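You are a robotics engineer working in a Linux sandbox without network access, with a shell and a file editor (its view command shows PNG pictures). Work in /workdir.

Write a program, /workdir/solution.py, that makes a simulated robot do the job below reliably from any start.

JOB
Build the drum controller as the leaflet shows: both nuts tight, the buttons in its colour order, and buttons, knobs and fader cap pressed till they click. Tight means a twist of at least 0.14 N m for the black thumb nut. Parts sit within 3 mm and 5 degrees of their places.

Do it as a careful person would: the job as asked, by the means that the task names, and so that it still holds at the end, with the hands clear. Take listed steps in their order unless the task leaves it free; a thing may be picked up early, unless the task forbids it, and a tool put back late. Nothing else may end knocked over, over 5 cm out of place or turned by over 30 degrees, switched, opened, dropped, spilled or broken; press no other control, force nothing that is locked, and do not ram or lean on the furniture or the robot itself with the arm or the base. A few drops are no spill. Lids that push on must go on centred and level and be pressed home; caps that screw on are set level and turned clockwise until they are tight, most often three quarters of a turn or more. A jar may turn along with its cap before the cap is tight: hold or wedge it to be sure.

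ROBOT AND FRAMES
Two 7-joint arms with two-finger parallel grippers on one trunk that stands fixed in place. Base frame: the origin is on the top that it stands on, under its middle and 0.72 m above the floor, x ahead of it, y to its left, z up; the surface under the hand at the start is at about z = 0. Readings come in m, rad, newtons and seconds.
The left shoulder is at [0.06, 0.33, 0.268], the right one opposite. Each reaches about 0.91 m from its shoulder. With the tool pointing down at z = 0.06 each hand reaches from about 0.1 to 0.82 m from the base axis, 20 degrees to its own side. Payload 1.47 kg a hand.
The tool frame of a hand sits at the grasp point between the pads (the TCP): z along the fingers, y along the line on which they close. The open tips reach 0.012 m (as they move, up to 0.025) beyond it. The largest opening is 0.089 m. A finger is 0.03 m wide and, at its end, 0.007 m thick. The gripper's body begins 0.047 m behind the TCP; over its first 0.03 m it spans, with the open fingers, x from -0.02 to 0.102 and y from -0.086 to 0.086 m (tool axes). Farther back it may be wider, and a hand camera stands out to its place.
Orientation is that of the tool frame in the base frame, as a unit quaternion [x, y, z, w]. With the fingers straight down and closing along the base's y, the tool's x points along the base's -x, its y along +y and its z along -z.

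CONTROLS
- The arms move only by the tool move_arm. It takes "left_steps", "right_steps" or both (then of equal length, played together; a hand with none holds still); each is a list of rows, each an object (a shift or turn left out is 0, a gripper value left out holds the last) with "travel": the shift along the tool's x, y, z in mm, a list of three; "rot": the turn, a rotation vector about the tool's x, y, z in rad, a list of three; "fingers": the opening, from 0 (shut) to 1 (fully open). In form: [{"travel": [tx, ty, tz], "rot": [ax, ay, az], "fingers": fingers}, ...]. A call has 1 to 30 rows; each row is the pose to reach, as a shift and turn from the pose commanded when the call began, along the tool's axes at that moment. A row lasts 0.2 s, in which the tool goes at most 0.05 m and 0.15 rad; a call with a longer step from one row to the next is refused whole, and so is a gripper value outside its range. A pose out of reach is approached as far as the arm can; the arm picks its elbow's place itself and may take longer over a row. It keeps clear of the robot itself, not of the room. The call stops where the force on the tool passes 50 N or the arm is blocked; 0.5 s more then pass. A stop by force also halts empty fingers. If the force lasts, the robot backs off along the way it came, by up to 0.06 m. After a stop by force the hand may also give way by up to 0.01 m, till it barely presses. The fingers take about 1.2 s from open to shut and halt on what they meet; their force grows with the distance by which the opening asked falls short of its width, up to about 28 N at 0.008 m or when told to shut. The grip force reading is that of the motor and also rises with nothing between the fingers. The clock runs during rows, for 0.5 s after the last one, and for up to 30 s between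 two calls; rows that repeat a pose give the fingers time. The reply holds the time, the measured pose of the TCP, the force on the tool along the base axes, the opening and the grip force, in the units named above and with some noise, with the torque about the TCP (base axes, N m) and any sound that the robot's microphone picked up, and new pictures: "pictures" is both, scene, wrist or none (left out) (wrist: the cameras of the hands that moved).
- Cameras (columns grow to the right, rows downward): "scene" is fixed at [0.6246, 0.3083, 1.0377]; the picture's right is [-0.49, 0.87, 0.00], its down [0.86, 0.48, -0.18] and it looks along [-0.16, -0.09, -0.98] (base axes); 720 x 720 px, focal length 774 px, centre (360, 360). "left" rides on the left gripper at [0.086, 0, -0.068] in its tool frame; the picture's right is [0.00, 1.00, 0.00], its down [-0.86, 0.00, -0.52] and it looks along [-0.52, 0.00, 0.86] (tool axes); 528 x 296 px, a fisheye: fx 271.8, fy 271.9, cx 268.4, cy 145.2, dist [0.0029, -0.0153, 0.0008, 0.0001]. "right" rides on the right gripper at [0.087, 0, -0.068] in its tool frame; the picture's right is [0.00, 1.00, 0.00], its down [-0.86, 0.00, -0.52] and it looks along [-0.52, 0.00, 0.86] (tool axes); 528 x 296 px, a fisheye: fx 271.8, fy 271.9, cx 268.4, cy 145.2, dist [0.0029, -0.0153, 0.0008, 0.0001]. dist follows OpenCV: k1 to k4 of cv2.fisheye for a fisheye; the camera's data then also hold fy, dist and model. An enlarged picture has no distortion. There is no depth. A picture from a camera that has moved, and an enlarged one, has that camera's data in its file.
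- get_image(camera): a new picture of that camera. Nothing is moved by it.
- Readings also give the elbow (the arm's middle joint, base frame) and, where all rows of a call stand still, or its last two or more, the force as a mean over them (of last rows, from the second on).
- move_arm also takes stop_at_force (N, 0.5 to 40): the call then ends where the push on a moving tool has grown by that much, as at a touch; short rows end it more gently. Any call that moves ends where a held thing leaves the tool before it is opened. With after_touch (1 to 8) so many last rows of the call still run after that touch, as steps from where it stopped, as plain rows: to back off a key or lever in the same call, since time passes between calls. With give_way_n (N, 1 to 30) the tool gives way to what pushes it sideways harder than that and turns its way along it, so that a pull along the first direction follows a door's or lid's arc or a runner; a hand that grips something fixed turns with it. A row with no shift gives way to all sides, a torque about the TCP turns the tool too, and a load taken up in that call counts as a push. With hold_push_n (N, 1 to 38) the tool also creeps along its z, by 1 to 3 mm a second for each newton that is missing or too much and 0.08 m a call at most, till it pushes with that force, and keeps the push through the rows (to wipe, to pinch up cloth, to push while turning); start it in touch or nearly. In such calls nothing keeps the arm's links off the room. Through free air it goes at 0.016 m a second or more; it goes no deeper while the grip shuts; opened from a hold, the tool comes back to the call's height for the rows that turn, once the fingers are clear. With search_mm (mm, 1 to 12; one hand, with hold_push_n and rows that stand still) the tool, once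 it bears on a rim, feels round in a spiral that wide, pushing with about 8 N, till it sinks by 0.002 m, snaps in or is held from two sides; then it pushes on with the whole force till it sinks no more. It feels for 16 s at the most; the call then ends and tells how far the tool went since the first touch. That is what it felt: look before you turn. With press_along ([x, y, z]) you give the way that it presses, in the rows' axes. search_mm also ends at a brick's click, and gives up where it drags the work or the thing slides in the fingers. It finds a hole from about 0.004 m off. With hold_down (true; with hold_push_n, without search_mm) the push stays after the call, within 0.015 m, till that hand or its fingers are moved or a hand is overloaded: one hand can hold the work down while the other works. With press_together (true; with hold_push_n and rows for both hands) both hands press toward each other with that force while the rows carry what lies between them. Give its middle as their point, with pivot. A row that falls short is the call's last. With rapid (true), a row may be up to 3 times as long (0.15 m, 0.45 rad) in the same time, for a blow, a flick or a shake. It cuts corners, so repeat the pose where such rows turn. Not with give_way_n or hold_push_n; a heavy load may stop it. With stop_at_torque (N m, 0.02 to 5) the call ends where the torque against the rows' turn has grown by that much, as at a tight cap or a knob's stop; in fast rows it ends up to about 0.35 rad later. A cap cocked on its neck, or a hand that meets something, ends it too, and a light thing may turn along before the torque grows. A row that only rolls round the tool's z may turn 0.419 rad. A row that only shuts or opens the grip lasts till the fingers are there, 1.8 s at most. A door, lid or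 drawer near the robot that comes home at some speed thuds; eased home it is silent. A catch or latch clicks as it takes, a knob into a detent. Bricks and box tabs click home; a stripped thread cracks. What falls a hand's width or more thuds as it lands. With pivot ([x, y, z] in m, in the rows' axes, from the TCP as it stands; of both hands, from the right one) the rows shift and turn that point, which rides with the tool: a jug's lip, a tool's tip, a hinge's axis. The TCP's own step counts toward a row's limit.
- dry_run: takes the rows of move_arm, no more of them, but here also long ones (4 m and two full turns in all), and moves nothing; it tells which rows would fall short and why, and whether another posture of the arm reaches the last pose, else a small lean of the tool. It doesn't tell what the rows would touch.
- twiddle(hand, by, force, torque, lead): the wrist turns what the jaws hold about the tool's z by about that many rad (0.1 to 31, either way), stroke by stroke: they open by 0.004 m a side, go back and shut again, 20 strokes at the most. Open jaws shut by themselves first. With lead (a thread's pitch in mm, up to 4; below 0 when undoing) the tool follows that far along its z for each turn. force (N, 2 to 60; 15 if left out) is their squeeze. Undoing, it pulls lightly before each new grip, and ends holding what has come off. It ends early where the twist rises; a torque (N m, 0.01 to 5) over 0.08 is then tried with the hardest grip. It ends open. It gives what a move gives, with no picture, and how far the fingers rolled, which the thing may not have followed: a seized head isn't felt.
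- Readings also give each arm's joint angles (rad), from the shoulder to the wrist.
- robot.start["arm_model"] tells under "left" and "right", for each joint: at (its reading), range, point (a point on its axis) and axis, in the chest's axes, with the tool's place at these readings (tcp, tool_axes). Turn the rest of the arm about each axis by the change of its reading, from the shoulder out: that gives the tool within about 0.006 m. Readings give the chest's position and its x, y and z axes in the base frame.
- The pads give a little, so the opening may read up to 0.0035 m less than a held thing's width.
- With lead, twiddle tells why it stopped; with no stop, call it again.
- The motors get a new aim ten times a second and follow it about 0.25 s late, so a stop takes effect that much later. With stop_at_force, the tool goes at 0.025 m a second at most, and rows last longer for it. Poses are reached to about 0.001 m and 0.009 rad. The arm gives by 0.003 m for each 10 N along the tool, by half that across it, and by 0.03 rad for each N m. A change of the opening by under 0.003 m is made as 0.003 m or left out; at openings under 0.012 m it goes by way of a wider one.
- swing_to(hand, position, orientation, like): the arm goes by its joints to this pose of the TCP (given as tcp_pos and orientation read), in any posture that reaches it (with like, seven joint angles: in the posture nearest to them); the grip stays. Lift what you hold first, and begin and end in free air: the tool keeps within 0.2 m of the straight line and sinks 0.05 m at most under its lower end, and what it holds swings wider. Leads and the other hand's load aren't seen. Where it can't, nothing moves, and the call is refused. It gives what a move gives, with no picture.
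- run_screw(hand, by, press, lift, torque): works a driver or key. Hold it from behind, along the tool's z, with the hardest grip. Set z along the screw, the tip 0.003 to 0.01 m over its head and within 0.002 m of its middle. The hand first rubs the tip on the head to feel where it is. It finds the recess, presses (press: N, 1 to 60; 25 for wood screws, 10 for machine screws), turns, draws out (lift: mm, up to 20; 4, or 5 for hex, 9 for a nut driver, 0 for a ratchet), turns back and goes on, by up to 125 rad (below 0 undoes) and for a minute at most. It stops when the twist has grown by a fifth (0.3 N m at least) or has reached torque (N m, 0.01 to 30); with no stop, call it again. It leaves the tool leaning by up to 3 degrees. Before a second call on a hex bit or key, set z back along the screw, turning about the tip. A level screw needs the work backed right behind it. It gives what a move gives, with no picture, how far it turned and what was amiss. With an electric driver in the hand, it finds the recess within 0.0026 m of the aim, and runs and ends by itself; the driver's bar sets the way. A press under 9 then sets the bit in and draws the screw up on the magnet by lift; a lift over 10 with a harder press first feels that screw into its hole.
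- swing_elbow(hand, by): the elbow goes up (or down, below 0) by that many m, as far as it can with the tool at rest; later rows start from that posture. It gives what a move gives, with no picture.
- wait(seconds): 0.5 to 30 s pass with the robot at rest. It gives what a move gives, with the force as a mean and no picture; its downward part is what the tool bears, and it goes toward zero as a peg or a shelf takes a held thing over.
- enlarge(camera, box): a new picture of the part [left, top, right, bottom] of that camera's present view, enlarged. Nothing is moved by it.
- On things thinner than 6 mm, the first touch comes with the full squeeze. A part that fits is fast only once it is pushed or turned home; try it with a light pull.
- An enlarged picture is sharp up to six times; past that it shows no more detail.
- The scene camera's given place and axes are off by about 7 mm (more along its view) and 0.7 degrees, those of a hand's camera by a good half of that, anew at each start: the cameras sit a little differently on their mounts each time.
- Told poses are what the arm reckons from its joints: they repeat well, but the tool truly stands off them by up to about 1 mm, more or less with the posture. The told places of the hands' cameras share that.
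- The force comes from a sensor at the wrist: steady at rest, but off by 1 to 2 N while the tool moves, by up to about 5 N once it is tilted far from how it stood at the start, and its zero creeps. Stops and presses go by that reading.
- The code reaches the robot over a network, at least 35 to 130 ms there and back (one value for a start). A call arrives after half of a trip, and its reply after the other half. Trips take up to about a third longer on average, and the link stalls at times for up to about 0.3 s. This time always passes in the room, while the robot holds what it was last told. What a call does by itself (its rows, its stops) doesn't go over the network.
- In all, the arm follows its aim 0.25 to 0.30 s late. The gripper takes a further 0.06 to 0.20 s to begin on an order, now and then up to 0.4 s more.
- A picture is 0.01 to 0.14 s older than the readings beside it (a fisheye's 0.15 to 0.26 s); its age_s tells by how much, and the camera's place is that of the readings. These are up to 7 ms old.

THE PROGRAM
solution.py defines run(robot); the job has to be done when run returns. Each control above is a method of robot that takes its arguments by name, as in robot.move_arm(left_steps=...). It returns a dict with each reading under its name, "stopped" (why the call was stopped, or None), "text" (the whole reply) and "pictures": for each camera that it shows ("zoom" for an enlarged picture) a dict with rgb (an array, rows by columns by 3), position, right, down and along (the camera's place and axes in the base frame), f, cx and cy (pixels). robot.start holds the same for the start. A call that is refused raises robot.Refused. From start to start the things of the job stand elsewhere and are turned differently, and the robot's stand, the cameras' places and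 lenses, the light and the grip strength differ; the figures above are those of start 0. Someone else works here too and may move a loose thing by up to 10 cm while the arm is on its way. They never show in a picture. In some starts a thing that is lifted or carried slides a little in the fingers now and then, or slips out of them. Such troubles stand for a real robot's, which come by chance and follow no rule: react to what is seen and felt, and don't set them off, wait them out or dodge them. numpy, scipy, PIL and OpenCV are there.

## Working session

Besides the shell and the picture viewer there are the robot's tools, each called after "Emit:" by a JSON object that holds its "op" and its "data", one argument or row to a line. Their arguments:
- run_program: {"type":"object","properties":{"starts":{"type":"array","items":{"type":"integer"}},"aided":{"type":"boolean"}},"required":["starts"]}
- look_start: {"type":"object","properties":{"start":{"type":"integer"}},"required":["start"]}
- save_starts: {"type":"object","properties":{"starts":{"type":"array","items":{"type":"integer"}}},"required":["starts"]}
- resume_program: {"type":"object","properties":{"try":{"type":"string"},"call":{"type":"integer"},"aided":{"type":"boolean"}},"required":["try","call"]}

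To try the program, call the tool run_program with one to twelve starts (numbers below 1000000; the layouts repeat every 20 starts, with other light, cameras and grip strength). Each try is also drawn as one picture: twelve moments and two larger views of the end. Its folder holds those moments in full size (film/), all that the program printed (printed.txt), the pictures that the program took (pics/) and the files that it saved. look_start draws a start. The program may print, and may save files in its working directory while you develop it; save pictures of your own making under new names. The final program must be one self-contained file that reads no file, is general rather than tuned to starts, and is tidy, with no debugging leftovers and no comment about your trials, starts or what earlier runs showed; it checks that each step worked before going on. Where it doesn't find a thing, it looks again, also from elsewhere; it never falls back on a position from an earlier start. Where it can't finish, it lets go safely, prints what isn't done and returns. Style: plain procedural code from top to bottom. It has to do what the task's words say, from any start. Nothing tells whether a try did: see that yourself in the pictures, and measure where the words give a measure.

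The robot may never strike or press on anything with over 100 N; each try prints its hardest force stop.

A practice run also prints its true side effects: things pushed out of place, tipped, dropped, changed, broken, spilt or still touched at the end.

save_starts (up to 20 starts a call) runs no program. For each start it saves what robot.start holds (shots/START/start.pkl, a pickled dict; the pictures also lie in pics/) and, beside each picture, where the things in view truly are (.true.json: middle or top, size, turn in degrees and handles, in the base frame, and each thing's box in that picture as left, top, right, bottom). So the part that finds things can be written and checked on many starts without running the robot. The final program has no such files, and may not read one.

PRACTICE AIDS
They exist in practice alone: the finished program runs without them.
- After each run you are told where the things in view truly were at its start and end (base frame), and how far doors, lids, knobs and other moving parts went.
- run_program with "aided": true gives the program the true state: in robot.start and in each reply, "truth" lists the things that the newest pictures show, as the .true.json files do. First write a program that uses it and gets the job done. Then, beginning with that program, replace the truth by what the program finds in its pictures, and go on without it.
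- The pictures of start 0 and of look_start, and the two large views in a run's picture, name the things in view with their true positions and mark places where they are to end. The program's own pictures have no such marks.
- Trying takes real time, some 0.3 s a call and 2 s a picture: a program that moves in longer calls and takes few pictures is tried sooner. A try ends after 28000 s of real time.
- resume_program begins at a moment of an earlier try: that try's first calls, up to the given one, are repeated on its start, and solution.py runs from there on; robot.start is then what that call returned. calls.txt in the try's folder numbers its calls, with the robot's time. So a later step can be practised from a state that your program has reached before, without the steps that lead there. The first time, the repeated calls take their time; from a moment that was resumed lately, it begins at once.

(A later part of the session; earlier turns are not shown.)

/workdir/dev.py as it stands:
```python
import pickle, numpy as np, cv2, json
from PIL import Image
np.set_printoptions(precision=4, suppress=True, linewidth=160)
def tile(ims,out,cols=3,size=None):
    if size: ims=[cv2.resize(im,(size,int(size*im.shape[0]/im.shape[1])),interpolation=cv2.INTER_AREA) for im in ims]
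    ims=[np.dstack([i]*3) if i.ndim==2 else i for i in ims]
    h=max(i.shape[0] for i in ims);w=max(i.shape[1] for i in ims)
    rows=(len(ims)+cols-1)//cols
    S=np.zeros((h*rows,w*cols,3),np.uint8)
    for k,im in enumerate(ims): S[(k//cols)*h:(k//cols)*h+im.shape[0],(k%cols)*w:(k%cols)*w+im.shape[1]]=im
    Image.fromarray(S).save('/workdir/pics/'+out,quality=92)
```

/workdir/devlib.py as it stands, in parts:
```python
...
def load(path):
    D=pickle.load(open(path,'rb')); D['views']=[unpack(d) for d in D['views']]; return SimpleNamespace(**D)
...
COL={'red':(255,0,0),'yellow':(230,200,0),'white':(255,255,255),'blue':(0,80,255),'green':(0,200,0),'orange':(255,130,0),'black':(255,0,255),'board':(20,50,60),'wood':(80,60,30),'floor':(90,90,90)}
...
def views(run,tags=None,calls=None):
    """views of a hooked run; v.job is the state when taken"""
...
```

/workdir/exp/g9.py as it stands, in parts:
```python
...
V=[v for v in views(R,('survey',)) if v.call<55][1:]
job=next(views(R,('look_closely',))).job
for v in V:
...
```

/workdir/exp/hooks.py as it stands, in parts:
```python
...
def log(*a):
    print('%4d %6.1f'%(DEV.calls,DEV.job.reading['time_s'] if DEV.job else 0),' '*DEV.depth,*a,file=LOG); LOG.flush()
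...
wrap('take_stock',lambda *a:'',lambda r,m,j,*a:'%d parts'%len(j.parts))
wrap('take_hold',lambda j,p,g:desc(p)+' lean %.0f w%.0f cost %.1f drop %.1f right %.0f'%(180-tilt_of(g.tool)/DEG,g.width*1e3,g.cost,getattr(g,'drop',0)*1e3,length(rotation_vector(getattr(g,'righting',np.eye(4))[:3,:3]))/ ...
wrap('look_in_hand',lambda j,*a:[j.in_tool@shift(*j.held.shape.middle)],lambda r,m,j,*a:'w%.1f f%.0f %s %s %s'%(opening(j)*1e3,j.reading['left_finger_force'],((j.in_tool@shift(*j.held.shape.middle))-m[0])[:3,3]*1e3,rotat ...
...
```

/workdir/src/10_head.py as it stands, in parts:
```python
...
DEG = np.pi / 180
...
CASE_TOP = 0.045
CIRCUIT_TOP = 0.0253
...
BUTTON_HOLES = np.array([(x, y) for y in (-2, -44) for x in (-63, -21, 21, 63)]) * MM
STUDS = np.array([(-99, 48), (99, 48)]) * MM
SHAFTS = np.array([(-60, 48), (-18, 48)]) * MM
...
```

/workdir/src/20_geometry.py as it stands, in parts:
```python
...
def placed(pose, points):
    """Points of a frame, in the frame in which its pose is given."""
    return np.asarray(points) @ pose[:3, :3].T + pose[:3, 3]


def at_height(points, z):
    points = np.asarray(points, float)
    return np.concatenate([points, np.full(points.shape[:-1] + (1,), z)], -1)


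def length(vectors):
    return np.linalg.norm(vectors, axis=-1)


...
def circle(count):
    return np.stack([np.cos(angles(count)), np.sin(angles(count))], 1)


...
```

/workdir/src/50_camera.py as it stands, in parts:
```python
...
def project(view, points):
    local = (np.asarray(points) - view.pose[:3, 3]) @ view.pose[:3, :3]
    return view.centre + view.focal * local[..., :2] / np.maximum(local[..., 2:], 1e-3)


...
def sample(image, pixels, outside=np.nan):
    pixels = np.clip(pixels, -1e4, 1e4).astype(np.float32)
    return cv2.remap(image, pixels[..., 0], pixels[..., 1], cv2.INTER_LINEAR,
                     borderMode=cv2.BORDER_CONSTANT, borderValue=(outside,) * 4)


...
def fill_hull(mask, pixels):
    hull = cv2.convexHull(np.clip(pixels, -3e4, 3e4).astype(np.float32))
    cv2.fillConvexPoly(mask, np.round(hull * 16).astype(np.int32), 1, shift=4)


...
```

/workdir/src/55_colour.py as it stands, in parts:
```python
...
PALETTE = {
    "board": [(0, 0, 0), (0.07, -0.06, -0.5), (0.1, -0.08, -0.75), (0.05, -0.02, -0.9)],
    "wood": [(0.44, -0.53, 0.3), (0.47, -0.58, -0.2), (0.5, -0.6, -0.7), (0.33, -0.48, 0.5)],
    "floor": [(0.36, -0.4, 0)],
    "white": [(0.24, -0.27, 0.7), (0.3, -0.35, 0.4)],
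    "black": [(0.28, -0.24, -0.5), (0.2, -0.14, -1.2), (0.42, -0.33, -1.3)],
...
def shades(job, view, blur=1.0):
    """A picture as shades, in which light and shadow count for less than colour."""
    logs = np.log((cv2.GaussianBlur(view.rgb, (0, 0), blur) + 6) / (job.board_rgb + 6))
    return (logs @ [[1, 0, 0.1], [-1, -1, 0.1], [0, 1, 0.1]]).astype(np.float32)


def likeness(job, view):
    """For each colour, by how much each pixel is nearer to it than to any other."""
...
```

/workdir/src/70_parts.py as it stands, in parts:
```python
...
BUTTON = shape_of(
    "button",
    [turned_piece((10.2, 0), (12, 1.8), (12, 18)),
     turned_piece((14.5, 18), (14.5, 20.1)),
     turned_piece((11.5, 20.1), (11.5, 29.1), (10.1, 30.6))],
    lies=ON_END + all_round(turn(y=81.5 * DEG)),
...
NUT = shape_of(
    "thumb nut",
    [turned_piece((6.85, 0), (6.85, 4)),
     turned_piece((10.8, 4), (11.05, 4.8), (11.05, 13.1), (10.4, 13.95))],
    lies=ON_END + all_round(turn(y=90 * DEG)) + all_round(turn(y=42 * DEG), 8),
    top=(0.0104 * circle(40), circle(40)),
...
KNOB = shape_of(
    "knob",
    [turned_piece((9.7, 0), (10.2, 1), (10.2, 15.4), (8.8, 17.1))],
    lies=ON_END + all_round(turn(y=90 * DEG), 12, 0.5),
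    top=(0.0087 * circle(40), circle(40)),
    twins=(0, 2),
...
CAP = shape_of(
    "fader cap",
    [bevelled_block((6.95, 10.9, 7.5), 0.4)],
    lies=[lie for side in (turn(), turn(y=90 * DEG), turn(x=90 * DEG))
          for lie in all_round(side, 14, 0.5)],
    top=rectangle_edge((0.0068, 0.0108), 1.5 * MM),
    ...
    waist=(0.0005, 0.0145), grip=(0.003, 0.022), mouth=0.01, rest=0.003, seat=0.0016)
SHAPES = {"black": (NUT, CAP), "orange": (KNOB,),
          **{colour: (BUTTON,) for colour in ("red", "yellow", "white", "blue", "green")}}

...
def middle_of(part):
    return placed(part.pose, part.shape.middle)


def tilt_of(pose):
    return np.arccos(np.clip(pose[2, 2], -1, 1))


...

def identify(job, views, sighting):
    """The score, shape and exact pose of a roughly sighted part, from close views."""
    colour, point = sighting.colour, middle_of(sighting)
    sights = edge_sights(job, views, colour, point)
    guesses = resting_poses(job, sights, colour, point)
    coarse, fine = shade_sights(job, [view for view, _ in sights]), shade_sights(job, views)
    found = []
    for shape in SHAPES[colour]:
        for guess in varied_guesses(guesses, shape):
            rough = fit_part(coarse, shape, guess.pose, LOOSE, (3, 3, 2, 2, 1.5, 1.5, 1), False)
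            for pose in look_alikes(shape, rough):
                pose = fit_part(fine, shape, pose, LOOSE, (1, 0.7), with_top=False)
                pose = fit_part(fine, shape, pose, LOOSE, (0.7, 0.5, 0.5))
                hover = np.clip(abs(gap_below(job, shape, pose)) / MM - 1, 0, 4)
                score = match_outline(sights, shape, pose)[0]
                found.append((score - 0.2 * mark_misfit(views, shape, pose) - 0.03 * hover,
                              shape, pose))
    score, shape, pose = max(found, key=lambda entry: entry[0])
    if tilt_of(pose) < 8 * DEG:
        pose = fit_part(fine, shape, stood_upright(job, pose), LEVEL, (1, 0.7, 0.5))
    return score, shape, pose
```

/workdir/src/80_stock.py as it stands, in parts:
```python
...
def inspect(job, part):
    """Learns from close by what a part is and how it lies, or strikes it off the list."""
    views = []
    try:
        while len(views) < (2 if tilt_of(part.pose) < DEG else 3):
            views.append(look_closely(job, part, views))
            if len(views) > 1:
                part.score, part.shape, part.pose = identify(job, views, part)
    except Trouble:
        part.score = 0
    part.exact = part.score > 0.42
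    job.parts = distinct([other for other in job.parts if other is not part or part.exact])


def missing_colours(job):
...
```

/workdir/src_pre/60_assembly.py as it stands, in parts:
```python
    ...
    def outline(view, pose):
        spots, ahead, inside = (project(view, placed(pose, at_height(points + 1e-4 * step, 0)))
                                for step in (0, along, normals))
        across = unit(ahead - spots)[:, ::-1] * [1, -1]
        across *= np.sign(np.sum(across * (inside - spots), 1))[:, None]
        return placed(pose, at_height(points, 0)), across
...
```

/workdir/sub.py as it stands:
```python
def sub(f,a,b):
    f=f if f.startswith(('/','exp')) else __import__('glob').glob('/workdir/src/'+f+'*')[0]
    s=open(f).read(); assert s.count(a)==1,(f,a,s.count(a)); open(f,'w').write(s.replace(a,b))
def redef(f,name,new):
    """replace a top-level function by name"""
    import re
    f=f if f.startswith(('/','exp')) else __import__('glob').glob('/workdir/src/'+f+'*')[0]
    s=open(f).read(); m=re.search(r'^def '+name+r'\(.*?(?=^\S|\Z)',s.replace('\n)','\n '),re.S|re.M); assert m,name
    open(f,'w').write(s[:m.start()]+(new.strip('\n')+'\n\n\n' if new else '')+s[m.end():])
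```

```bash
cd /workdir && cat > exp/col1.py <<'E'
from devlib import *
rows=[]
for run in ['018_*','019_*','024_*','027_*']:
    for v in views(run,['take_hold']):
        job=v.job
        part=min(job.parts,key=lambda p:length(middle_of(p)-v.point))
        T=[t for t in v.truth if t.get('size',[1])[0]<0.05 and length(np.array(t['centre'])-v.point)<0.006]
        if not T: continue
        col=T[0]['name'].split()[0].replace('fader','black')
        rows.append((v.run,v.call,col,part,job))
print(len(rows))
# close views
out=[]
for run in ['018_*','019_*','024_*','027_*']:
    R={}
    for r in rows: R.setdefault(r[0],[]).append(r)
    for v in views(run,['look_closely']):
        T=[t for t in v.truth if t.get('size',[1])[0]<0.05 and length(np.array(t['centre'])-v.point)<0.012]
        if not T: continue
        c=[r for r in R.get(v.run,[]) if length(middle_of(r[3])-T[0]['centre'])<0.006]
        if not c: continue
        part=c[0][3]; col=c[0][2]
        mask=np.zeros(v.hidden.shape,np.uint8)
        for piece in part.shape.pieces: fill_hull(mask,project(v,placed(part.pose,piece)))
        m=(cv2.erode(mask,np.ones((7,7)))>0)&~v.hidden
        if m.sum()<100: continue
        L=likeness(v.job,v)
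        sh=shades(v.job,v)[m]
        out.append(dict(run=v.run,call=v.call,col=col,share={k:float((L[k][m]>0).mean()) for k in L},med=np.median(sh,0),sh=sh[::37],rgb=np.median(v.rgb[m],0),board=v.job.board_rgb,tilt=tilt_of(part.pose)/DEG))
pickle.dump(out,open('exp/col.pkl','wb')); print(len(out))
E
time timeout 560 python3 -c "exec(open('exp/col1.py').read())"
```

```text
441
949
real	2m29.880s
user	2m27.473s
sys	0m2.536s
```

```bash
cd /workdir && cat > exp/col2.py <<'E'
from devlib import *
out=pickle.load(open('exp/col.pkl','rb'))
np.set_printoptions(precision=2,suppress=True,linewidth=200)
for col in SHAPES:
    O=sorted([o for o in out if o['col']==col],key=lambda o:o['share'][col])
    print(col,len(O),'share pct',np.percentile([o['share'][col] for o in O],[0,2,10,50]))
    for o in O[:4]: print('   ',o['run'],o['call'],{k:round(x,2) for k,x in o['share'].items() if x>0.03},o['med'],o['rgb'],o['board'],round(o['tilt']))
    print('   max other', {k:round(max(o['share'][k] for o in O),2) for k in PALETTE if k!=col})
im=np.zeros((900,900,3),np.uint8)
def uv(s): return (int(300+s[0]*350),int(200-s[1]*450))
for o in out:
    for s in o['sh'][::8]: cv2.circle(im,uv(s),0,[c//3 for c in COL[o['col']]],-1)
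for o in out: cv2.circle(im,uv(o['med']),2,COL[o['col']],-1)
for k,G in PALETTE.items():
    for g in G: cv2.circle(im,uv(g),7,(0,255,255),1); cv2.putText(im,k,(uv(g)[0]+8,uv(g)[1]),0,0.4,(0,255,255))
Image.fromarray(im).save('pics/col.png')
E
python3 -c "exec(open('exp/col2.py').read())"
```

```text
black 292 share pct [0.   0.01 0.7  0.9 ]
    019_start55 598 {'red': 1.0} [ 1.19 -0.35 -0.01] [243.  85.  71.] [ 99.32 120.38 146.38] 148
    027_start76 473 {'white': 1.0} [ 0.17 -0.24  0.19] [255. 255. 237.] [107.54 129.   155.  ] 89
    027_start76 545 {'red': 1.0} [ 1.27 -0.41 -0.06] [241.  77.  59.] [107.54 129.   155.  ] 89
    027_start76 548 {'red': 1.0} [ 1.32 -0.32 -0.15] [193.  51.  45.] [107.54 129.   155.  ] 89
   max other {'board': 0.51, 'wood': 0.26, 'floor': 0.15, 'white': 1.0, 'blue': 0.0, 'green': 0.0, 'red': 1.0, 'orange': 0.9, 'yellow': 0.0}
orange 139 share pct [0.   0.08 0.44 0.9 ]
    019_start53 739 {'board': 0.25, 'white': 0.08, 'black': 0.67} [ 0.28 -0.24 -0.16] [82. 74. 68.] [108.6  133.38 158.76] 0
    019_start53 742 {'board': 0.3, 'white': 0.44, 'black': 0.27} [ 0.22 -0.17 -0.09] [100.  91.  92.] [108.6  133.38 158.76] 0
    019_start53 195 {'wood': 0.85, 'white': 0.03, 'orange': 0.08} [ 0.59 -0.52  0.06] [243. 163. 113.] [108.6  133.38 158.76] 0
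    027_start72 686 {'wood': 0.88, 'orange': 0.09} [ 0.48 -0.45  0.07] [242. 178. 138.] [115.22 139.73 172.9 ] 0
   max other {'board': 0.34, 'wood': 0.88, 'floor': 0.04, 'white': 0.44, 'black': 0.67, 'blue': 0.0, 'green': 0.0, 'red': 0.19, 'yellow': 0.0}
red 110 share pct [0.   0.67 0.93 1.  ]
    019_start55 706 {'board': 0.19, 'white': 0.8} [ 0.2  -0.25  0.2 ] [250. 244. 227.] [ 99.32 120.38 146.38] 0
    019_start55 710 {'board': 0.19, 'white': 0.73, 'black': 0.05} [ 0.19 -0.23  0.13] [205. 190. 168.] [ 99.32 120.38 146.38] 0
    027_start73 144 {'floor': 0.04, 'white': 0.27, 'red': 0.67} [ 1.2  -0.26 -0.22] [118.  42.  38.] [ 94.66 127.19 165.16] 0
    019_start51 884 {'white': 0.32, 'red': 0.67} [ 1.24 -0.22 -0.22] [122.  38.  36.] [ 96.94 121.   145.37] 0
   max other {'board': 0.19, 'wood': 0.0, 'floor': 0.17, 'white': 0.8, 'black': 0.05, 'blue': 0.0, 'green': 0.0, 'orange': 0.05, 'yellow': 0.0}
yellow 55 share pct [0.33 0.38 0.6  0.95]
    027_start72 567 {'wood': 0.65, 'yellow': 0.33} [ 0.27 -0.64  0.09] [232. 214. 137.] [115.22 139.73 172.9 ] 0
    019_start53 87 {'wood': 0.64, 'yellow': 0.36} [ 0.3  -0.67  0.11] [242. 218. 129.] [108.6  133.38 158.76] 0
    027_start79 127 {'wood': 0.38, 'white': 0.06, 'yellow': 0.56} [ 0.21 -0.71  0.11] [254. 253. 148.] [116.26 144.9  176.53] 0
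    027_start83 472 {'wood': 0.1, 'white': 0.3, 'yellow': 0.58} [ 0.48 -1.07 -0.12] [126.  97.  36.] [ 89.9  118.38 150.  ] 0
   max other {'board': 0.0, 'wood': 0.65, 'floor': 0.01, 'white': 0.3, 'black': 0.0, 'blue': 0.0, 'green': 0.0, 'red': 0.0, 'orange': 0.01}
white 125 share pct [0.29 0.45 0.68 0.96]
    019_start51 89 {'wood': 0.15, 'floor': 0.54, 'white': 0.29} [ 0.36 -0.33 -0.04] [121. 104.  85.] [ 96.94 121.   145.37] 82
    027_start73 77 {'floor': 0.18, 'white': 0.4, 'black': 0.42} [ 0.27 -0.26 -0.04] [120. 112. 109.] [ 94.66 127.19 165.16] 0
    027_start73 120 {'floor': 0.27, 'white': 0.42, 'black': 0.32} [ 0.28 -0.26  0.01] [138. 130. 121.] [ 94.66 127.19 165.16] 0
    019_start51 114 {'floor': 0.32, 'white': 0.49, 'black': 0.2} [ 0.3  -0.24  0.04] [166. 138. 117.] [ 96.94 121.   145.37] 0
   max other {'board': 0.31, 'wood': 0.15, 'floor': 0.54, 'black': 0.42, 'blue': 0.0, 'green': 0.0, 'red': 0.0, 'orange': 0.0, 'yellow': 0.0}
blue 84 share pct [0.   0.   0.   0.93]
    019_start45 394 {'board': 0.1, 'green': 0.9} [-0.58 -0.8  -0.1 ] [ 55. 130.  66.] [ 91.02 113.26 135.05] 0
    019_start45 397 {'board': 0.07, 'green': 0.93} [-0.63 -0.69 -0.2 ] [35. 87. 50.] [ 91.02 113.26 135.05] 0
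    019_start59 364 {'board': 0.1, 'green': 0.9} [-0.53 -0.82 -0.04] [ 72. 154.  79.] [ 91.99 114.48 135.32] 0
    019_start59 368 {'board': 0.1, 'green': 0.9} [-0.58 -0.67 -0.12] [ 52. 115.  66.] [ 91.99 114.48 135.32] 0
   max other {'board': 0.38, 'wood': 0.66, 'floor': 0.0, 'white': 0.95, 'black': 0.26, 'green': 0.94, 'red': 0.96, 'orange': 0.0, 'yellow': 0.83}
green 144 share pct [0.   0.   0.94 1.  ]
    019_start50 504 {'board': 0.16, 'red': 0.83} [ 1.28 -0.4  -0.08] [197.  63.  51.] [ 93.4  115.11 143.16] 0
    019_start50 508 {'board': 0.12, 'red': 0.85} [ 1.19 -0.21 -0.1 ] [170.  57.  54.] [ 93.4  115.11 143.16] 0
    019_start51 1003 {'board': 0.15, 'floor': 0.15, 'white': 0.69} [ 0.22 -0.24  0.17] [228. 223. 207.] [ 96.94 121.   145.37] 0
    019_start51 1006 {'board': 0.18, 'floor': 0.21, 'white': 0.41, 'black': 0.2} [ 0.27 -0.24  0.02] [143. 129. 122.] [ 96.94 121.   145.37] 0
   max other {'board': 0.19, 'wood': 0.03, 'floor': 0.21, 'white': 0.95, 'black': 0.2, 'blue': 0.01, 'red': 0.85, 'orange': 0.0, 'yellow': 0.06}
```

View /workdir/pics/col.png

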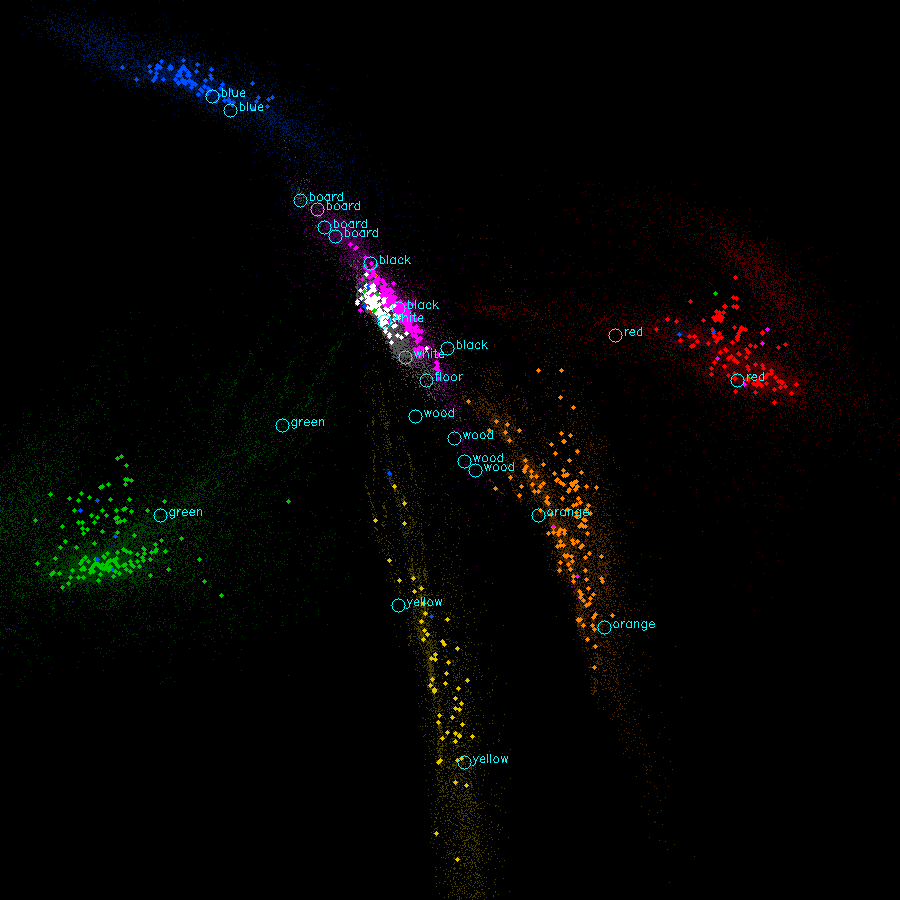

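```bash
cd /workdir && python3 - <<'E'
import re,glob
n=0
for f in sorted(glob.glob('runs/0[12]*/log.txt')):
    for l in open(f):
        m=re.search(r'inspect -> \(([\d.]+)\) (\w+) ([a-z ]+) \[.*?\] t(\d+) s(-?[\d.]+) \[([a-z ]+)',l)
        if not m: continue
        n+=1
        col=m[6].split()[0].replace('fader','black')
        if (col!=m[2] or m[3] not in m[6]) and float(m[5])>0.3: print(f.split('/')[1],l.strip()[:170])
print(n)
E
grep -n "white" runs/027_start79/log.txt | head -20
```

```text
019_start51 107  169.6    inspect -> (0.59) black thumb nut [383.  42.  12.] t98 s0.38 [fader cap e[-1.48  3.59  0.51] t24]
019_start51 262  407.9     inspect -> (0.57) black thumb nut [386.  42.  11.] t99 s0.32 [fader cap e[ 1.52  4.2  -0.39] t24]
019_start51 381  636.2    inspect -> (0.57) black thumb nut [385.  38.  12.] t88 s0.35 [fader cap e[0.56 0.41 1.32] t24]
019_start51 545 1065.8     inspect -> (0.60) black thumb nut [386.  42.  10.] t97 s0.33 [fader cap e[ 1.59  3.75 -0.68] t24]
027_start77 853 1386.8     inspect -> (0.65) black fader cap [597. 405.  15.] t94 s0.32 [black thumb nut e[0.51 0.7  3.95] t90]
027_start77 906 1473.5     inspect -> (0.59) black fader cap [596. 403.  14.] t88 s0.31 [black thumb nut e[ 0.25 -0.7   2.86] t90]
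027_start77 1761 2893.5    inspect -> (0.53) black fader cap [596. 403.  14.] t89 s0.34 [black thumb nut e[ 0.21 -0.8   3.44] t90]
027_start77 2761 4571.1    inspect -> (0.54) black fader cap [596. 403.  14.] t89 s0.33 [black thumb nut e[ 0.14 -0.63  3.03] t90]
027_start77 3195 5312.0    inspect -> (0.54) black fader cap [596. 403.  14.] t88 s0.33 [black thumb nut e[ 0.23 -0.66  3.02] t90]
027_start77 3206 5329.2    inspect -> (0.63) black fader cap [238. 406.  22.] t86 s0.31 [black thumb nut e[-2.63  3.42 14.82] t180]
027_start77 3363 5594.3     inspect -> (0.62) black fader cap [599. 404.  17.] t87 s0.31 [black thumb nut e[ 3.37 -0.49  5.97] t90]
027_start77 3621 6042.9    inspect -> (0.53) black fader cap [596. 403.  14.] t88 s0.33 [black thumb nut e[ 0.21 -0.75  2.87] t90]
027_start77 3884 6469.3     inspect -> (0.60) black fader cap [596. 403.  14.] t89 s0.31 [black thumb nut e[ 0.34 -0.63  2.87] t90]
027_start79 130  209.6    inspect -> (0.67) white button [324. 214.  24.] t0 s0.53 [yellow drum button e[-1.45  0.53  0.3 ] t0]
834
12:  93  152.3    inspect -> (0.84) white button [517. 258.  24.] t84 s0.03 
14: 109  178.4    inspect -> (0.84) white button [394. 295.  24.] t0 s0.76 [white drum button e[-1.55  0.15  0.3 ] t0]
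17: 130  209.6    inspect -> (0.67) white button [324. 214.  24.] t0 s0.53 [yellow drum button e[-1.45  0.53  0.3 ] t0]
217: 666 1341.7  fit_small_part ======== white button [63. -2.] real 1973
218: 666 1341.7   take_hold white button [324. 214.  24.] t0 s0.53 [yellow drum button e[-1.45  0.53  0.3 ] t0] lean 0 w23 cost 0.1 drop 0.0 right 0
240: 704 1397.1  fit_small_part ======== white button [63. -2.] real 2052
246: 739 1453.5     inspect -> (0.88) white button [450. 284.  24.] t0 s0.84 [white drum button e[-0.89  0.13  0.3 ] t0]
249: 748 1471.0   take_hold white button [450. 284.  24.] t0 s0.84 [white drum button e[-0.89  0.13  0.3 ] t0] lean 0 w23 cost 0.0 drop 0.0 right 0
252: 755 1482.6   look_in_hand -> w22.9 f28 [ 1.31 -0.24  0.25] [-0.01  0.13 -0.  ] [white drum button e[0.31 0.22 0.05] t0]
260: 774 1512.0     inspect -> (0.84) white button [682. 262.  24.] t0 s0.86 [white drum button e[-0.8   0.74  0.3 ] t0]
263: 778 1518.2  fit_small_part ======== white button [63. -2.] real 2172
264: 778 1518.2   take_hold white button [394. 295.  24.] t0 s0.76 [white drum button e[-1.55  0.15  0.3 ] t0] lean 0 w23 cost 0.0 drop 0.0 right 0
267: 785 1527.5   look_in_hand -> w22.9 f28 [ 0.82 -0.17  0.24] [-0.02  0.26 -0.  ] [white drum button e[0.24 0.08 0.06] t0]
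276: 803 1556.3     inspect -> (0.76) white button [262.  97.  24.] t0 s0.79 [white drum button e[-0.56  0.84  0.3 ] t0]
279: 806 1560.2  fit_small_part ======== white button [63. -2.] real 2217
280: 806 1560.2   take_hold white button [262.  97.  24.] t0 s0.79 [white drum button e[-0.56  0.84  0.3 ] t0] lean 0 w23 cost 0.0 drop 0.0 right 0
283: 813 1568.3   look_in_hand -> w22.9 f28 [ 1.26 -0.29  0.24] [-0.01  0.16 -0.  ] [white drum button e[ 0.67 -0.29  0.06] t0]
291: 832 1599.2     inspect -> (0.79) white button [289. 145.  24.] t0 s0.72 [white drum button e[-0.53  0.57  0.3 ] t0]
294: 835 1603.1  fit_small_part ======== white button [63. -2.] real 2267
295: 835 1603.1   take_hold white button [289. 145.  24.] t0 s0.72 [white drum button e[-0.53  0.57  0.3 ] t0] lean 0 w23 cost 0.0 drop 0.0 right 0
```

```bash
cd /workdir && cp -r src src_027b && python3 - <<'E'
from sub import *
sub('70','''def identify(job, views, sighting):''','''def button_colour(job, views, pose):
    """The colour that fills the most of a button's outline. Its top alone may mislead, as that
    looks white in strong light."""
    inside = placed(pose, BUTTON.middle + 0.8 * (BUTTON.corners - BUTTON.middle))
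    votes = Counter()
    for view in views:
        alike, pixels = likeness(job, view), project(view, inside)[:, None]
        votes.update({colour: np.sum(sample(alike[colour], pixels, 0) > 0)
                      for colour in BUTTON_COLOURS})
    return votes.most_common(1)[0][0]


def identify(job, views, sighting):''')
sub('70','''SHAPES = {"black": (NUT, CAP), "orange": (KNOB,),
          **{colour: (BUTTON,) for colour in ("red", "yellow", "white", "blue", "green")}}''','''BUTTON_COLOURS = ("red", "yellow", "white", "blue", "green")
SHAPES = {"black": (NUT, CAP), "orange": (KNOB,), **dict.fromkeys(BUTTON_COLOURS, (BUTTON,))}''')
sub('80','''    part.exact = part.score > 0.42
''','''    part.exact = part.score > 0.42
    if part.exact and part.shape is BUTTON:
        part.colour = button_colour(job, views, part.pose)
''')
E
cat > exp/col3.py <<'E'
from devlib import *
import re
np.set_printoptions(precision=2,suppress=True,linewidth=200)
res=[]
for run in sorted(glob.glob('runs/01[89]_*')+glob.glob('runs/02[47]_*')):
    run=run.split('/')[1]
    V=list(views(run))
    i=0
    while i<len(V)-2:
        a,b=V[i],V[i+1]
        if a.tag=='look_closely' and b.tag=='look_closely' and length(a.point-b.point)<1e-6:
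            T=[t for t in b.truth if 'button' in t['name'] and length(np.array(t['centre'])-a.point)<0.012]
            P=[p for p in V[i+2].job.parts if p.shape is BUTTON and p.score>0.42 and T and length(middle_of(p)-T[0]['centre'])<0.004]
            if P:
                pose=P[0].pose
                inside = placed(pose, BUTTON.middle + 0.8 * (BUTTON.corners - BUTTON.middle))
                votes=Counter()
                for view in (a,b):
                    alike, pixels = likeness(a.job, view), project(view, inside)[:, None]
                    votes.update({c: np.mean(sample(alike[c], pixels, 0) > 0)/2 for c in BUTTON_COLOURS})
                tc=T[0]['name'].split()[0]
                res.append((votes[tc]-max(votes[c] for c in votes if c!=tc),run,a.call,tc,P[0].colour,button_colour(a.job,(a,b),pose),{c:round(float(x),2) for c,x in votes.items() if x>0.02}))
            i+=2
        else: i+=1
print(len(res))
for r in sorted(res)[:12]: print(r)
E
time timeout 560 python3 -c "exec(open('exp/col3.py').read())"
```

```text
391
(np.float64(0.35546875), '019_start53', 87, 'yellow', 'yellow', 'yellow', {'yellow': 0.39, 'white': 0.03})
(np.float64(0.513671875), '027_start72', 567, 'yellow', 'yellow', 'yellow', {'yellow': 0.54, 'white': 0.03})
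(np.float64(0.525390625), '027_start72', 586, 'yellow', 'yellow', 'yellow', {'yellow': 0.55, 'white': 0.02})
(np.float64(0.52734375), '019_start42', 107, 'yellow', 'yellow', 'yellow', {'yellow': 0.55, 'white': 0.02})
(np.float64(0.59375), '027_start79', 127, 'yellow', 'white', 'yellow', {'yellow': 0.64, 'white': 0.04})
(np.float64(0.638671875), '018_start43', 73, 'white', 'white', 'white', {'white': 0.64})
(np.float64(0.638671875), '027_start83', 469, 'yellow', 'yellow', 'yellow', {'yellow': 0.78, 'white': 0.14})
(np.float64(0.65625), '027_start73', 73, 'white', 'white', 'white', {'white': 0.66})
(np.float64(0.66015625), '024_start63', 116, 'yellow', 'yellow', 'yellow', {'yellow': 0.8, 'white': 0.14})
(np.float64(0.689453125), '018_start40', 379, 'red', 'red', 'red', {'red': 0.84, 'white': 0.15})
(np.float64(0.6953125), '018_start41', 72, 'blue', 'blue', 'blue', {'white': 0.13, 'blue': 0.83})
(np.float64(0.6953125), '019_start57', 76, 'blue', 'blue', 'blue', {'blue': 0.7})
real	3m35.048s
user	3m32.271s
sys	0m2.879s
```

```bash
cd /workdir && sed -n 1,110p runs/027_start79/log.txt | cut -c1-200
```

```text
   0    0.0  look_around 
   6    9.3   calibrate_camera 
  51   69.4   locate_plate 
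  55   76.8    fit_loose_plate -> 1.00 [ 0.8  -0.01 11.14] [ 0.38 -0.13 -0.37] [e[-1.33 -0.49 -0.66] t0] w88.7 f0
  55   76.8    fit_loose_plate -> 1.00 [-0.7  -0.12 -0.86] [ 0.38 -0.13 -0.37] [e[-1.33 -0.49 -0.66] t0] w88.7 f0
  55   76.8    fit_loose_plate -> 1.00 [  3.67   1.72 -20.86] [ 0.38 -0.13 -0.37] [e[-1.33 -0.49 -0.66] t0] w88.7 f0
  55   76.8    fit_loose_plate -> 0.19 [ -5.94   8.99 -27.97] [ 8.06 -7.64 -1.28] [e[62.79 18.33  8.  ] t0] w88.7 f0
  55   76.8   take_stock 
  64  109.6    inspect -> (0.71) green button [820. 317.  13.] t82 s0.77 [green drum button e[-1.36 -0.38 -0.58] t82]
  75  126.8    inspect -> (0.52) blue button [676. 341.  14.] t82 s0.56 [blue drum button e[-1.48  0.41 -0.17] t82]
  83  138.1    inspect -> (0.89) red button [602. 276.  24.] t0 s0.90 [red drum button e[-1.2   0.36  0.3 ] t0]
  93  152.3    inspect -> (0.84) white button [517. 258.  24.] t84 s0.03 
 103  167.8    inspect -> (0.77) black thumb nut [472. 341.  10.] t30 s0.72 [black thumb nut e[-1.75  0.27  0.67] t29]
 109  178.4    inspect -> (0.84) white button [394. 295.  24.] t0 s0.76 [white drum button e[-1.55  0.15  0.3 ] t0]
 115  186.5    inspect -> (0.67) black fader cap [346.  80.  16.] t0 s0.70 [fader cap e[-0.98  1.2  -0.5 ] t0]
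 124  199.6    inspect -> (0.68) orange knob [364. 366.  10.] t85 s0.77 [orange encoder knob e[-1.27  0.42  0.31] t86]
 130  209.6    inspect -> (0.67) white button [324. 214.  24.] t0 s0.53 [yellow drum button e[-1.45  0.53  0.3 ] t0]
 136  219.2    inspect -> (0.87) green button [313. 140.  24.] t0 s0.88 [green drum button e[-0.68  0.86  0.3 ] t0]
 142  229.3    inspect -> (0.72) black thumb nut [297. 362.   7.] t0 s0.82 [black thumb nut e[-0.95 -0.35 -0.03] t0]
 149  241.4    inspect -> (0.91) red button [244. 263.  24.] t0 s0.87 [red drum button e[-1.03  0.52  0.3 ] t0]
 155  252.1    inspect -> (0.61) orange knob [214. 206.  18.] t0 s0.73 [orange encoder knob e[-1.5   0.32 -0.45] t0]
 155  252.1   take_stock -> 12 parts
 155  252.1  lay_plate 
 155  252.1   take_plate 
 160  259.9    fit_loose_plate -> 1.00 [-0.69 -1.61  0.07] [-0.24 -0.28  0.13] [e[-0.45  0.99 -0.6 ] t0] w30.4 f0
 165  267.7    fit_loose_plate -> 0.89 [-0.7  -1.55 -1.78] [ 0.03 -1.23  0.97] [e[-0.24  1.31 -0.79] t1] w7.9 f28
 166  270.9   lower_plate 
 168  272.5    fit_loose_plate -> 0.94 [0.07 0.19 0.04] [ 0.02 -0.19  0.08] [e[-0.83  1.16 -0.82] t1] w7.9 f28
 171  276.5    fit_loose_plate -> 0.99 [-0.02 -0.05 -0.46] [-0.03 -0.1   0.02] [e[-0.12  1.77 -1.01] t0] w7.9 f28
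 174  279.2    fit_loose_plate -> 0.99 [ 0.01 -0.04 -0.07] [-0.01 -0.04  0.02] [e[-0.12  1.8  -1.07] t0] w7.9 f28
 177  281.9    fit_loose_plate -> 0.99 [ 0.14 -0.25  0.24] [0.05 0.06 0.01] [e[-0.6   1.72 -0.35] t1] w7.9 f28
 180  284.5    fit_loose_plate -> 0.96 [-0.19  0.13 -0.26] [-0.05 -0.08  0.01] [e[-0.7   1.91 -0.64] t1] w7.9 f28
 183  287.2    fit_loose_plate -> 0.99 [-0.11 -0.35  0.06] [ 0.03 -0.    0.04] [e[-0.02  1.76 -0.53] t0] w7.9 f28
 186  289.9    fit_loose_plate -> 0.99 [ 0.18  0.63 -0.35] [-0.05 -0.08 -0.03] [e[-0.23  1.1  -1.01] t0] w7.9 f27
 189  292.5    fit_loose_plate -> 0.98 [-0.08  0.02  0.31] [-0.01  0.06 -0.01] [e[-0.58  1.75 -0.79] t0] w7.9 f28
 191  294.3    * move_arm {'stop_at_force': 6} tcp [396.1 166.2  89.3] F [-0.6, -0.1, -2.6] w 0.0079   stopped in row 7 (left hand): touch
 193  297.9    fit_loose_plate -> 1.00 [ 0.04 -0.67 -0.36] [ 0.3  -0.13  0.14] [e[-0.83  1.99 -0.98] t0] w7.9 f28
 194  299.5   lower_plate 
 196  301.2    fit_loose_plate -> 0.93 [ 0.47  0.14 -0.08] [ 0.06 -0.03  0.08] [e[-0.52  1.06 -0.46] t0] w7.9 f28
 199  304.0    fit_loose_plate -> 0.94 [-0.74  0.06 -0.  ] [ 0.04 -0.05 -0.13] [e[-0.82  1.81 -1.13] t1] w7.9 f28
 202  306.7    fit_loose_plate -> 0.99 [ 0.2   0.13 -0.03] [-0.02 -0.07  0.09] [e[-0.17  1.83 -0.97] t0] w7.9 f28
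 205  309.3    fit_loose_plate -> 0.99 [ 0.01 -0.12 -0.04] [-0.02 -0.03  0.01] [e[-0.16  1.84 -1.01] t0] w7.9 f28
 208  312.0    fit_loose_plate -> 0.99 [ 0.07 -0.14  0.25] [-0.04  0.15 -0.02] [e[-0.23  1.89 -0.61] t1] w7.9 f28
 211  314.7    fit_loose_plate -> 0.99 [ 0.13  0.42 -0.28] [-0.04 -0.15 -0.05] [e[-1.05  1.77 -0.26] t0] w7.9 f28
 214  317.4    fit_loose_plate -> 0.97 [-0.04 -0.55  0.05] [0.02 0.09 0.17] [e[-1.06  1.04 -0.62] t0] w7.9 f28
 215  317.4    * move_arm {'stop_at_force': 6} tcp [396.7 165.8  89.5] F [-0.4, 0.2, -2.5] w 0.0079   stopped in row 6 (left hand): touch
 217  321.1    fit_loose_plate -> 1.00 [-0.21  0.61  0.04] [ 1.82  0.09 -0.35] [e[-0.16  1.59 -0.58] t2] w7.9 f28
 218  322.7   lower_plate 
 220  324.4    fit_loose_plate -> 0.95 [ 0.04 -0.03  0.01] [ 0.06 -0.01  0.02] [e[-0.39  1.74 -0.78] t2] w7.9 f27
 223  327.2    fit_loose_plate -> 0.94 [0.14 0.18 0.01] [ 0.08 -0.12  0.14] [e[-0.29  1.57 -1.07] t0] w7.9 f28
 226  329.9    fit_loose_plate -> 0.94 [ 0.03  0.   -0.15] [-0.08 -0.02  0.05] [e[-0.15  1.82 -0.59] t1] w7.9 f28
 229  332.6    fit_loose_plate -> 0.94 [ 0.13 -0.09  0.08] [ 0.08  0.   -0.02] [e[-0.69  1.53 -0.51] t1] w7.9 f28
 232  335.2    fit_loose_plate -> 0.94 [-0.08  0.15 -0.06] [-0.05  0.02 -0.05] [e[-0.6   1.62 -0.47] t1] w7.9 f28
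 235  337.9    fit_loose_plate -> 0.95 [ 0.12  0.25 -0.25] [ 0.01 -0.02  0.01] [e[-0.83  1.18 -1.22] t1] w7.9 f28
 238  340.6    fit_loose_plate -> 0.94 [-0.65 -0.2   0.15] [-0.01  0.02  0.  ] [e[ 0.23  1.82 -1.07] t1] w7.9 f28
 241  343.3    fit_loose_plate -> 0.99 [ 0.54 -0.15  0.15] [0.01 0.01 0.01] [e[-0.84  1.8  -0.69] t0] w7.9 f28
 243  344.5    * move_arm {'stop_at_force': 6} tcp [396.8 165.1  90.1] F [-0.3, 0.1, -2.5] w 0.0079   stopped in row 6 (left hand): touch
 245  348.0    fit_loose_plate -> 1.00 [-0.36  0.35 -0.14] [ 1.11  0.07 -0.15] [e[-0.81  1.38 -0.71] t1] w7.9 f28
 246  349.7   !! TROUBLE in lay_plate : the face plate did not go over the studs
 246  349.7  recover 
 247  351.3   put_plate_back 
 252  363.5   locate_plate 
 255  367.3    fit_loose_plate -> 1.00 [ 1.58  0.68 11.24] [ 0.5  -0.21 -0.67] [e[-1.47  0.85 -0.56] t0] w17.6 f0
 255  367.3    fit_loose_plate -> 1.00 [ 0.08  0.57 -0.76] [ 0.5  -0.21 -0.67] [e[-1.47  0.85 -0.56] t0] w17.6 f0
 255  367.3    fit_loose_plate -> 1.00 [ -7.55   1.28 -20.76] [ 0.5  -0.2   0.83] [e[-1.47  0.84 -0.56] t0] w17.6 f0
 255  367.3    fit_loose_plate -> 0.15 [-1.5   0.72  1.85] [-11.01  -4.68  -0.43] [e[-155.25    4.01   37.79] t0] w17.6 f0
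 258  376.9   calibrate_camera 
 303  436.9   take_stock 
 309  452.7    inspect -> (0.73) orange knob [214. 206.  18.] t0 s0.70 [orange encoder knob e[-1.    0.1  -0.45] t0]
 309  452.7   take_stock -> 12 parts
 309  452.7  lay_plate 
 309  452.7   take_plate 
 314  460.6    fit_loose_plate -> 0.99 [-0.49 -0.4  -0.94] [-0.33 -0.16 -0.09] [e[-0.92  1.12 -1.5 ] t0] w29.5 f0
 319  469.4    fit_loose_plate -> 0.89 [-0.57 -1.22 -2.01] [-0.08 -1.07  0.63] [e[-0.28  1.23 -1.23] t1] w7.9 f28
 320  471.8   lower_plate 
 322  473.5    fit_loose_plate -> 0.94 [-0.04  0.01 -0.54] [ 0.05 -0.25  0.17] [e[-0.46  0.86 -1.6 ] t0] w7.9 f28
 325  476.9    fit_loose_plate -> 0.94 [-0.47 -0.21  0.32] [-0.07  0.02 -0.03] [e[-0.35  0.87 -1.13] t1] w7.9 f28
 328  479.6    fit_loose_plate -> 0.98 [ 0.23 -0.44 -0.31] [-0.07 -0.09  0.09] [e[-0.86  1.29 -1.94] t0] w7.9 f28
 331  484.3    fit_loose_plate -> 0.98 [-0.05  0.   -0.11] [ 0.03 -0.1   0.14] [e[-0.76  1.42 -1.42] t0] w7.9 f28
 333  487.6   locate_plate 
 336  491.4    fit_loose_plate -> 0.26 [ 4.16 -5.25 24.07] [-8.62 -1.23 -0.79] [e[70.4  59.02 -9.88] t0] w17.6 f0
 336  491.4    fit_loose_plate -> 0.83 [ 0.71 -0.35 20.42] [ 0.55 -0.06 -1.99] [e[-1.56  0.16 -1.38] t0] w17.6 f0
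 336  491.4    fit_loose_plate -> 0.83 [ 0.72 -0.33  0.43] [ 0.55 -0.05 -0.49] [e[-1.56  0.16 -1.37] t0] w17.6 f0
 336  491.4    fit_loose_plate -> 0.83 [ -2.24  -0.68 -15.58] [ 0.55 -0.04  2.51] [e[-1.56  0.16 -1.38] t0] w17.6 f0
 336  491.4  fit_small_part ======== black thumb nut [-99.  48.] real 684
 336  491.4   search_parts 
 337  499.4    look_at_work 
 340  502.2     fit_plate -> 0.93 [-0.02 -0.24 -1.61] [0. 0. 0.]
 365  535.1    take_stock 
 372  556.0     inspect -> (0.82) black thumb nut [297. 363.   7.] t0 s0.82 [black thumb nut e[-1.08  0.87 -0.03] t0]
 372  556.0    take_stock -> 12 parts
 372  556.0    spot_on_plate 
 385  588.1    inspect -> (0.29) yellow button [392. 220.  24.] t81 s0.03 
 400  613.0    inspect -> (0.29) yellow button [348. 169.  24.] t0 s0.02 
 410  627.5    inspect -> (0.29) yellow button [645. 146.  74.] t88 s0.00 
 442  680.7   stand_in_reach 
 442  680.7    take_hold black thumb nut [472. 341.  10.] t30 s0.72 [black thumb nut e[-1.75  0.27  0.67] t29] lean 9 w22 cost 0.9 drop 0.0 right 30
 446  692.0     score in take_hold 0.77
 448  695.7    take_hold -> w 22.0
 449  697.4    set_down 
 454  705.2     * move_arm {'stop_at_force': 3} tcp [234.2  97.9  43.2] F [-0.4, -0.4, 0.7] w 0.022   stopped in row 7 (left hand): touch
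 462  720.4     inspect -> (0.72) black thumb nut [234.  99.  16.] t0 s0.78 [black thumb nut e[-0.4   0.57 -0.03] t0]
 462  720.4   take_hold black thumb nut [234.  99.  16.] t0 s0.78 [black thumb nut e[-0.4   0.57 -0.03] t0] lean 0 w22 cost 0.2 drop 0.0 right 0
 466  725.0    score in take_hold 0.81
 468  728.7   take_hold -> w 21.2
 469  728.7   look_in_hand -> w21.2 f28 [ 1.23 -0.19  0.13] [-0.   -0.19  0.  ] [black thumb nut e[ 0.92 -0.23 -0.15] t0]
 470  730.5   set_in 
 473  735.2    look_in_hand -> w21.2 f28 [-0.23 -0.09  0.24] [0.   0.64 0.  ] [black thumb nut e[-0.08  1.59 -1.2 ] t0]
 474  735.2    fit_plate -> 0.95 [-0.17  0.01 -0.34] [0.   0.   0.09]
 477  739.1    * move_arm {'stop_at_force': 3} tcp [590.1  96.1  87. ] F [-0.5, 0.0, 0.3] w 0.0212   stopped in row 5 (left hand): touch
```

```bash
cd /workdir && for f in runs/01[89]*/log.txt runs/02[47]*/log.txt; do echo -n "$(echo $f | cut -d/ -f2 | sed s/_start/:/)=$(grep -c ' lower_plate' $f) "; done; echo; cat > exp/pl9.py <<'E'
from devlib import *
ims=[]
for run,calls in (('027_start79',[168,189,193]),):
    for v in views(run,['look_at_held_plate'],calls):
        pins=np.vstack([placed(v.job.case,at_height(s+0.002*circle(12),0.013)) for s in STUDS]+[placed(v.job.case,at_height(s+0.002*circle(12),0.015)) for s in SHAFTS])
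        rings=np.vstack([placed(v.job.case,at_height(s+0.00635*circle(16),CIRCUIT_TOP-CASE_TOP)) for s in BUTTON_HOLES])
        im=np.clip(v.rgb,0,255).astype(np.uint8).copy()
        for u in project(v,np.vstack([pins,rings])): cv2.circle(im,tuple(int(x) for x in u),1,(255,0,255),-1)
        ims.append(im)
tile(ims,'pl9.png',3,528)
E
python3 -c "exec(open('exp/pl9.py').read())"
```

```text
018:40=0 018:41=0 018:42=0 018:43=0 018:44=0 018:45=0 018:46=0 018:47=0 018:48=0 018:49=0 019:42=1 019:45=1 019:50=1 019:51=1 019:52=1 019:53=1 019:54=1 019:55=1 019:56=1 019:57=1 019:58=1 019:59=1 024:60=3 024:61=3 024:62=0 024:63=3 024:64=1 024:65=1 024:66=1 024:67=1 024:68=1 024:69=1 024:70=1 024:71=1 027:72=1 027:73=1 027:74=1 027:75=2 027:76=1 027:77=1 027:78=1 027:79=4 027:80=1 027:81=1 027:82=1 027:83=1 
```

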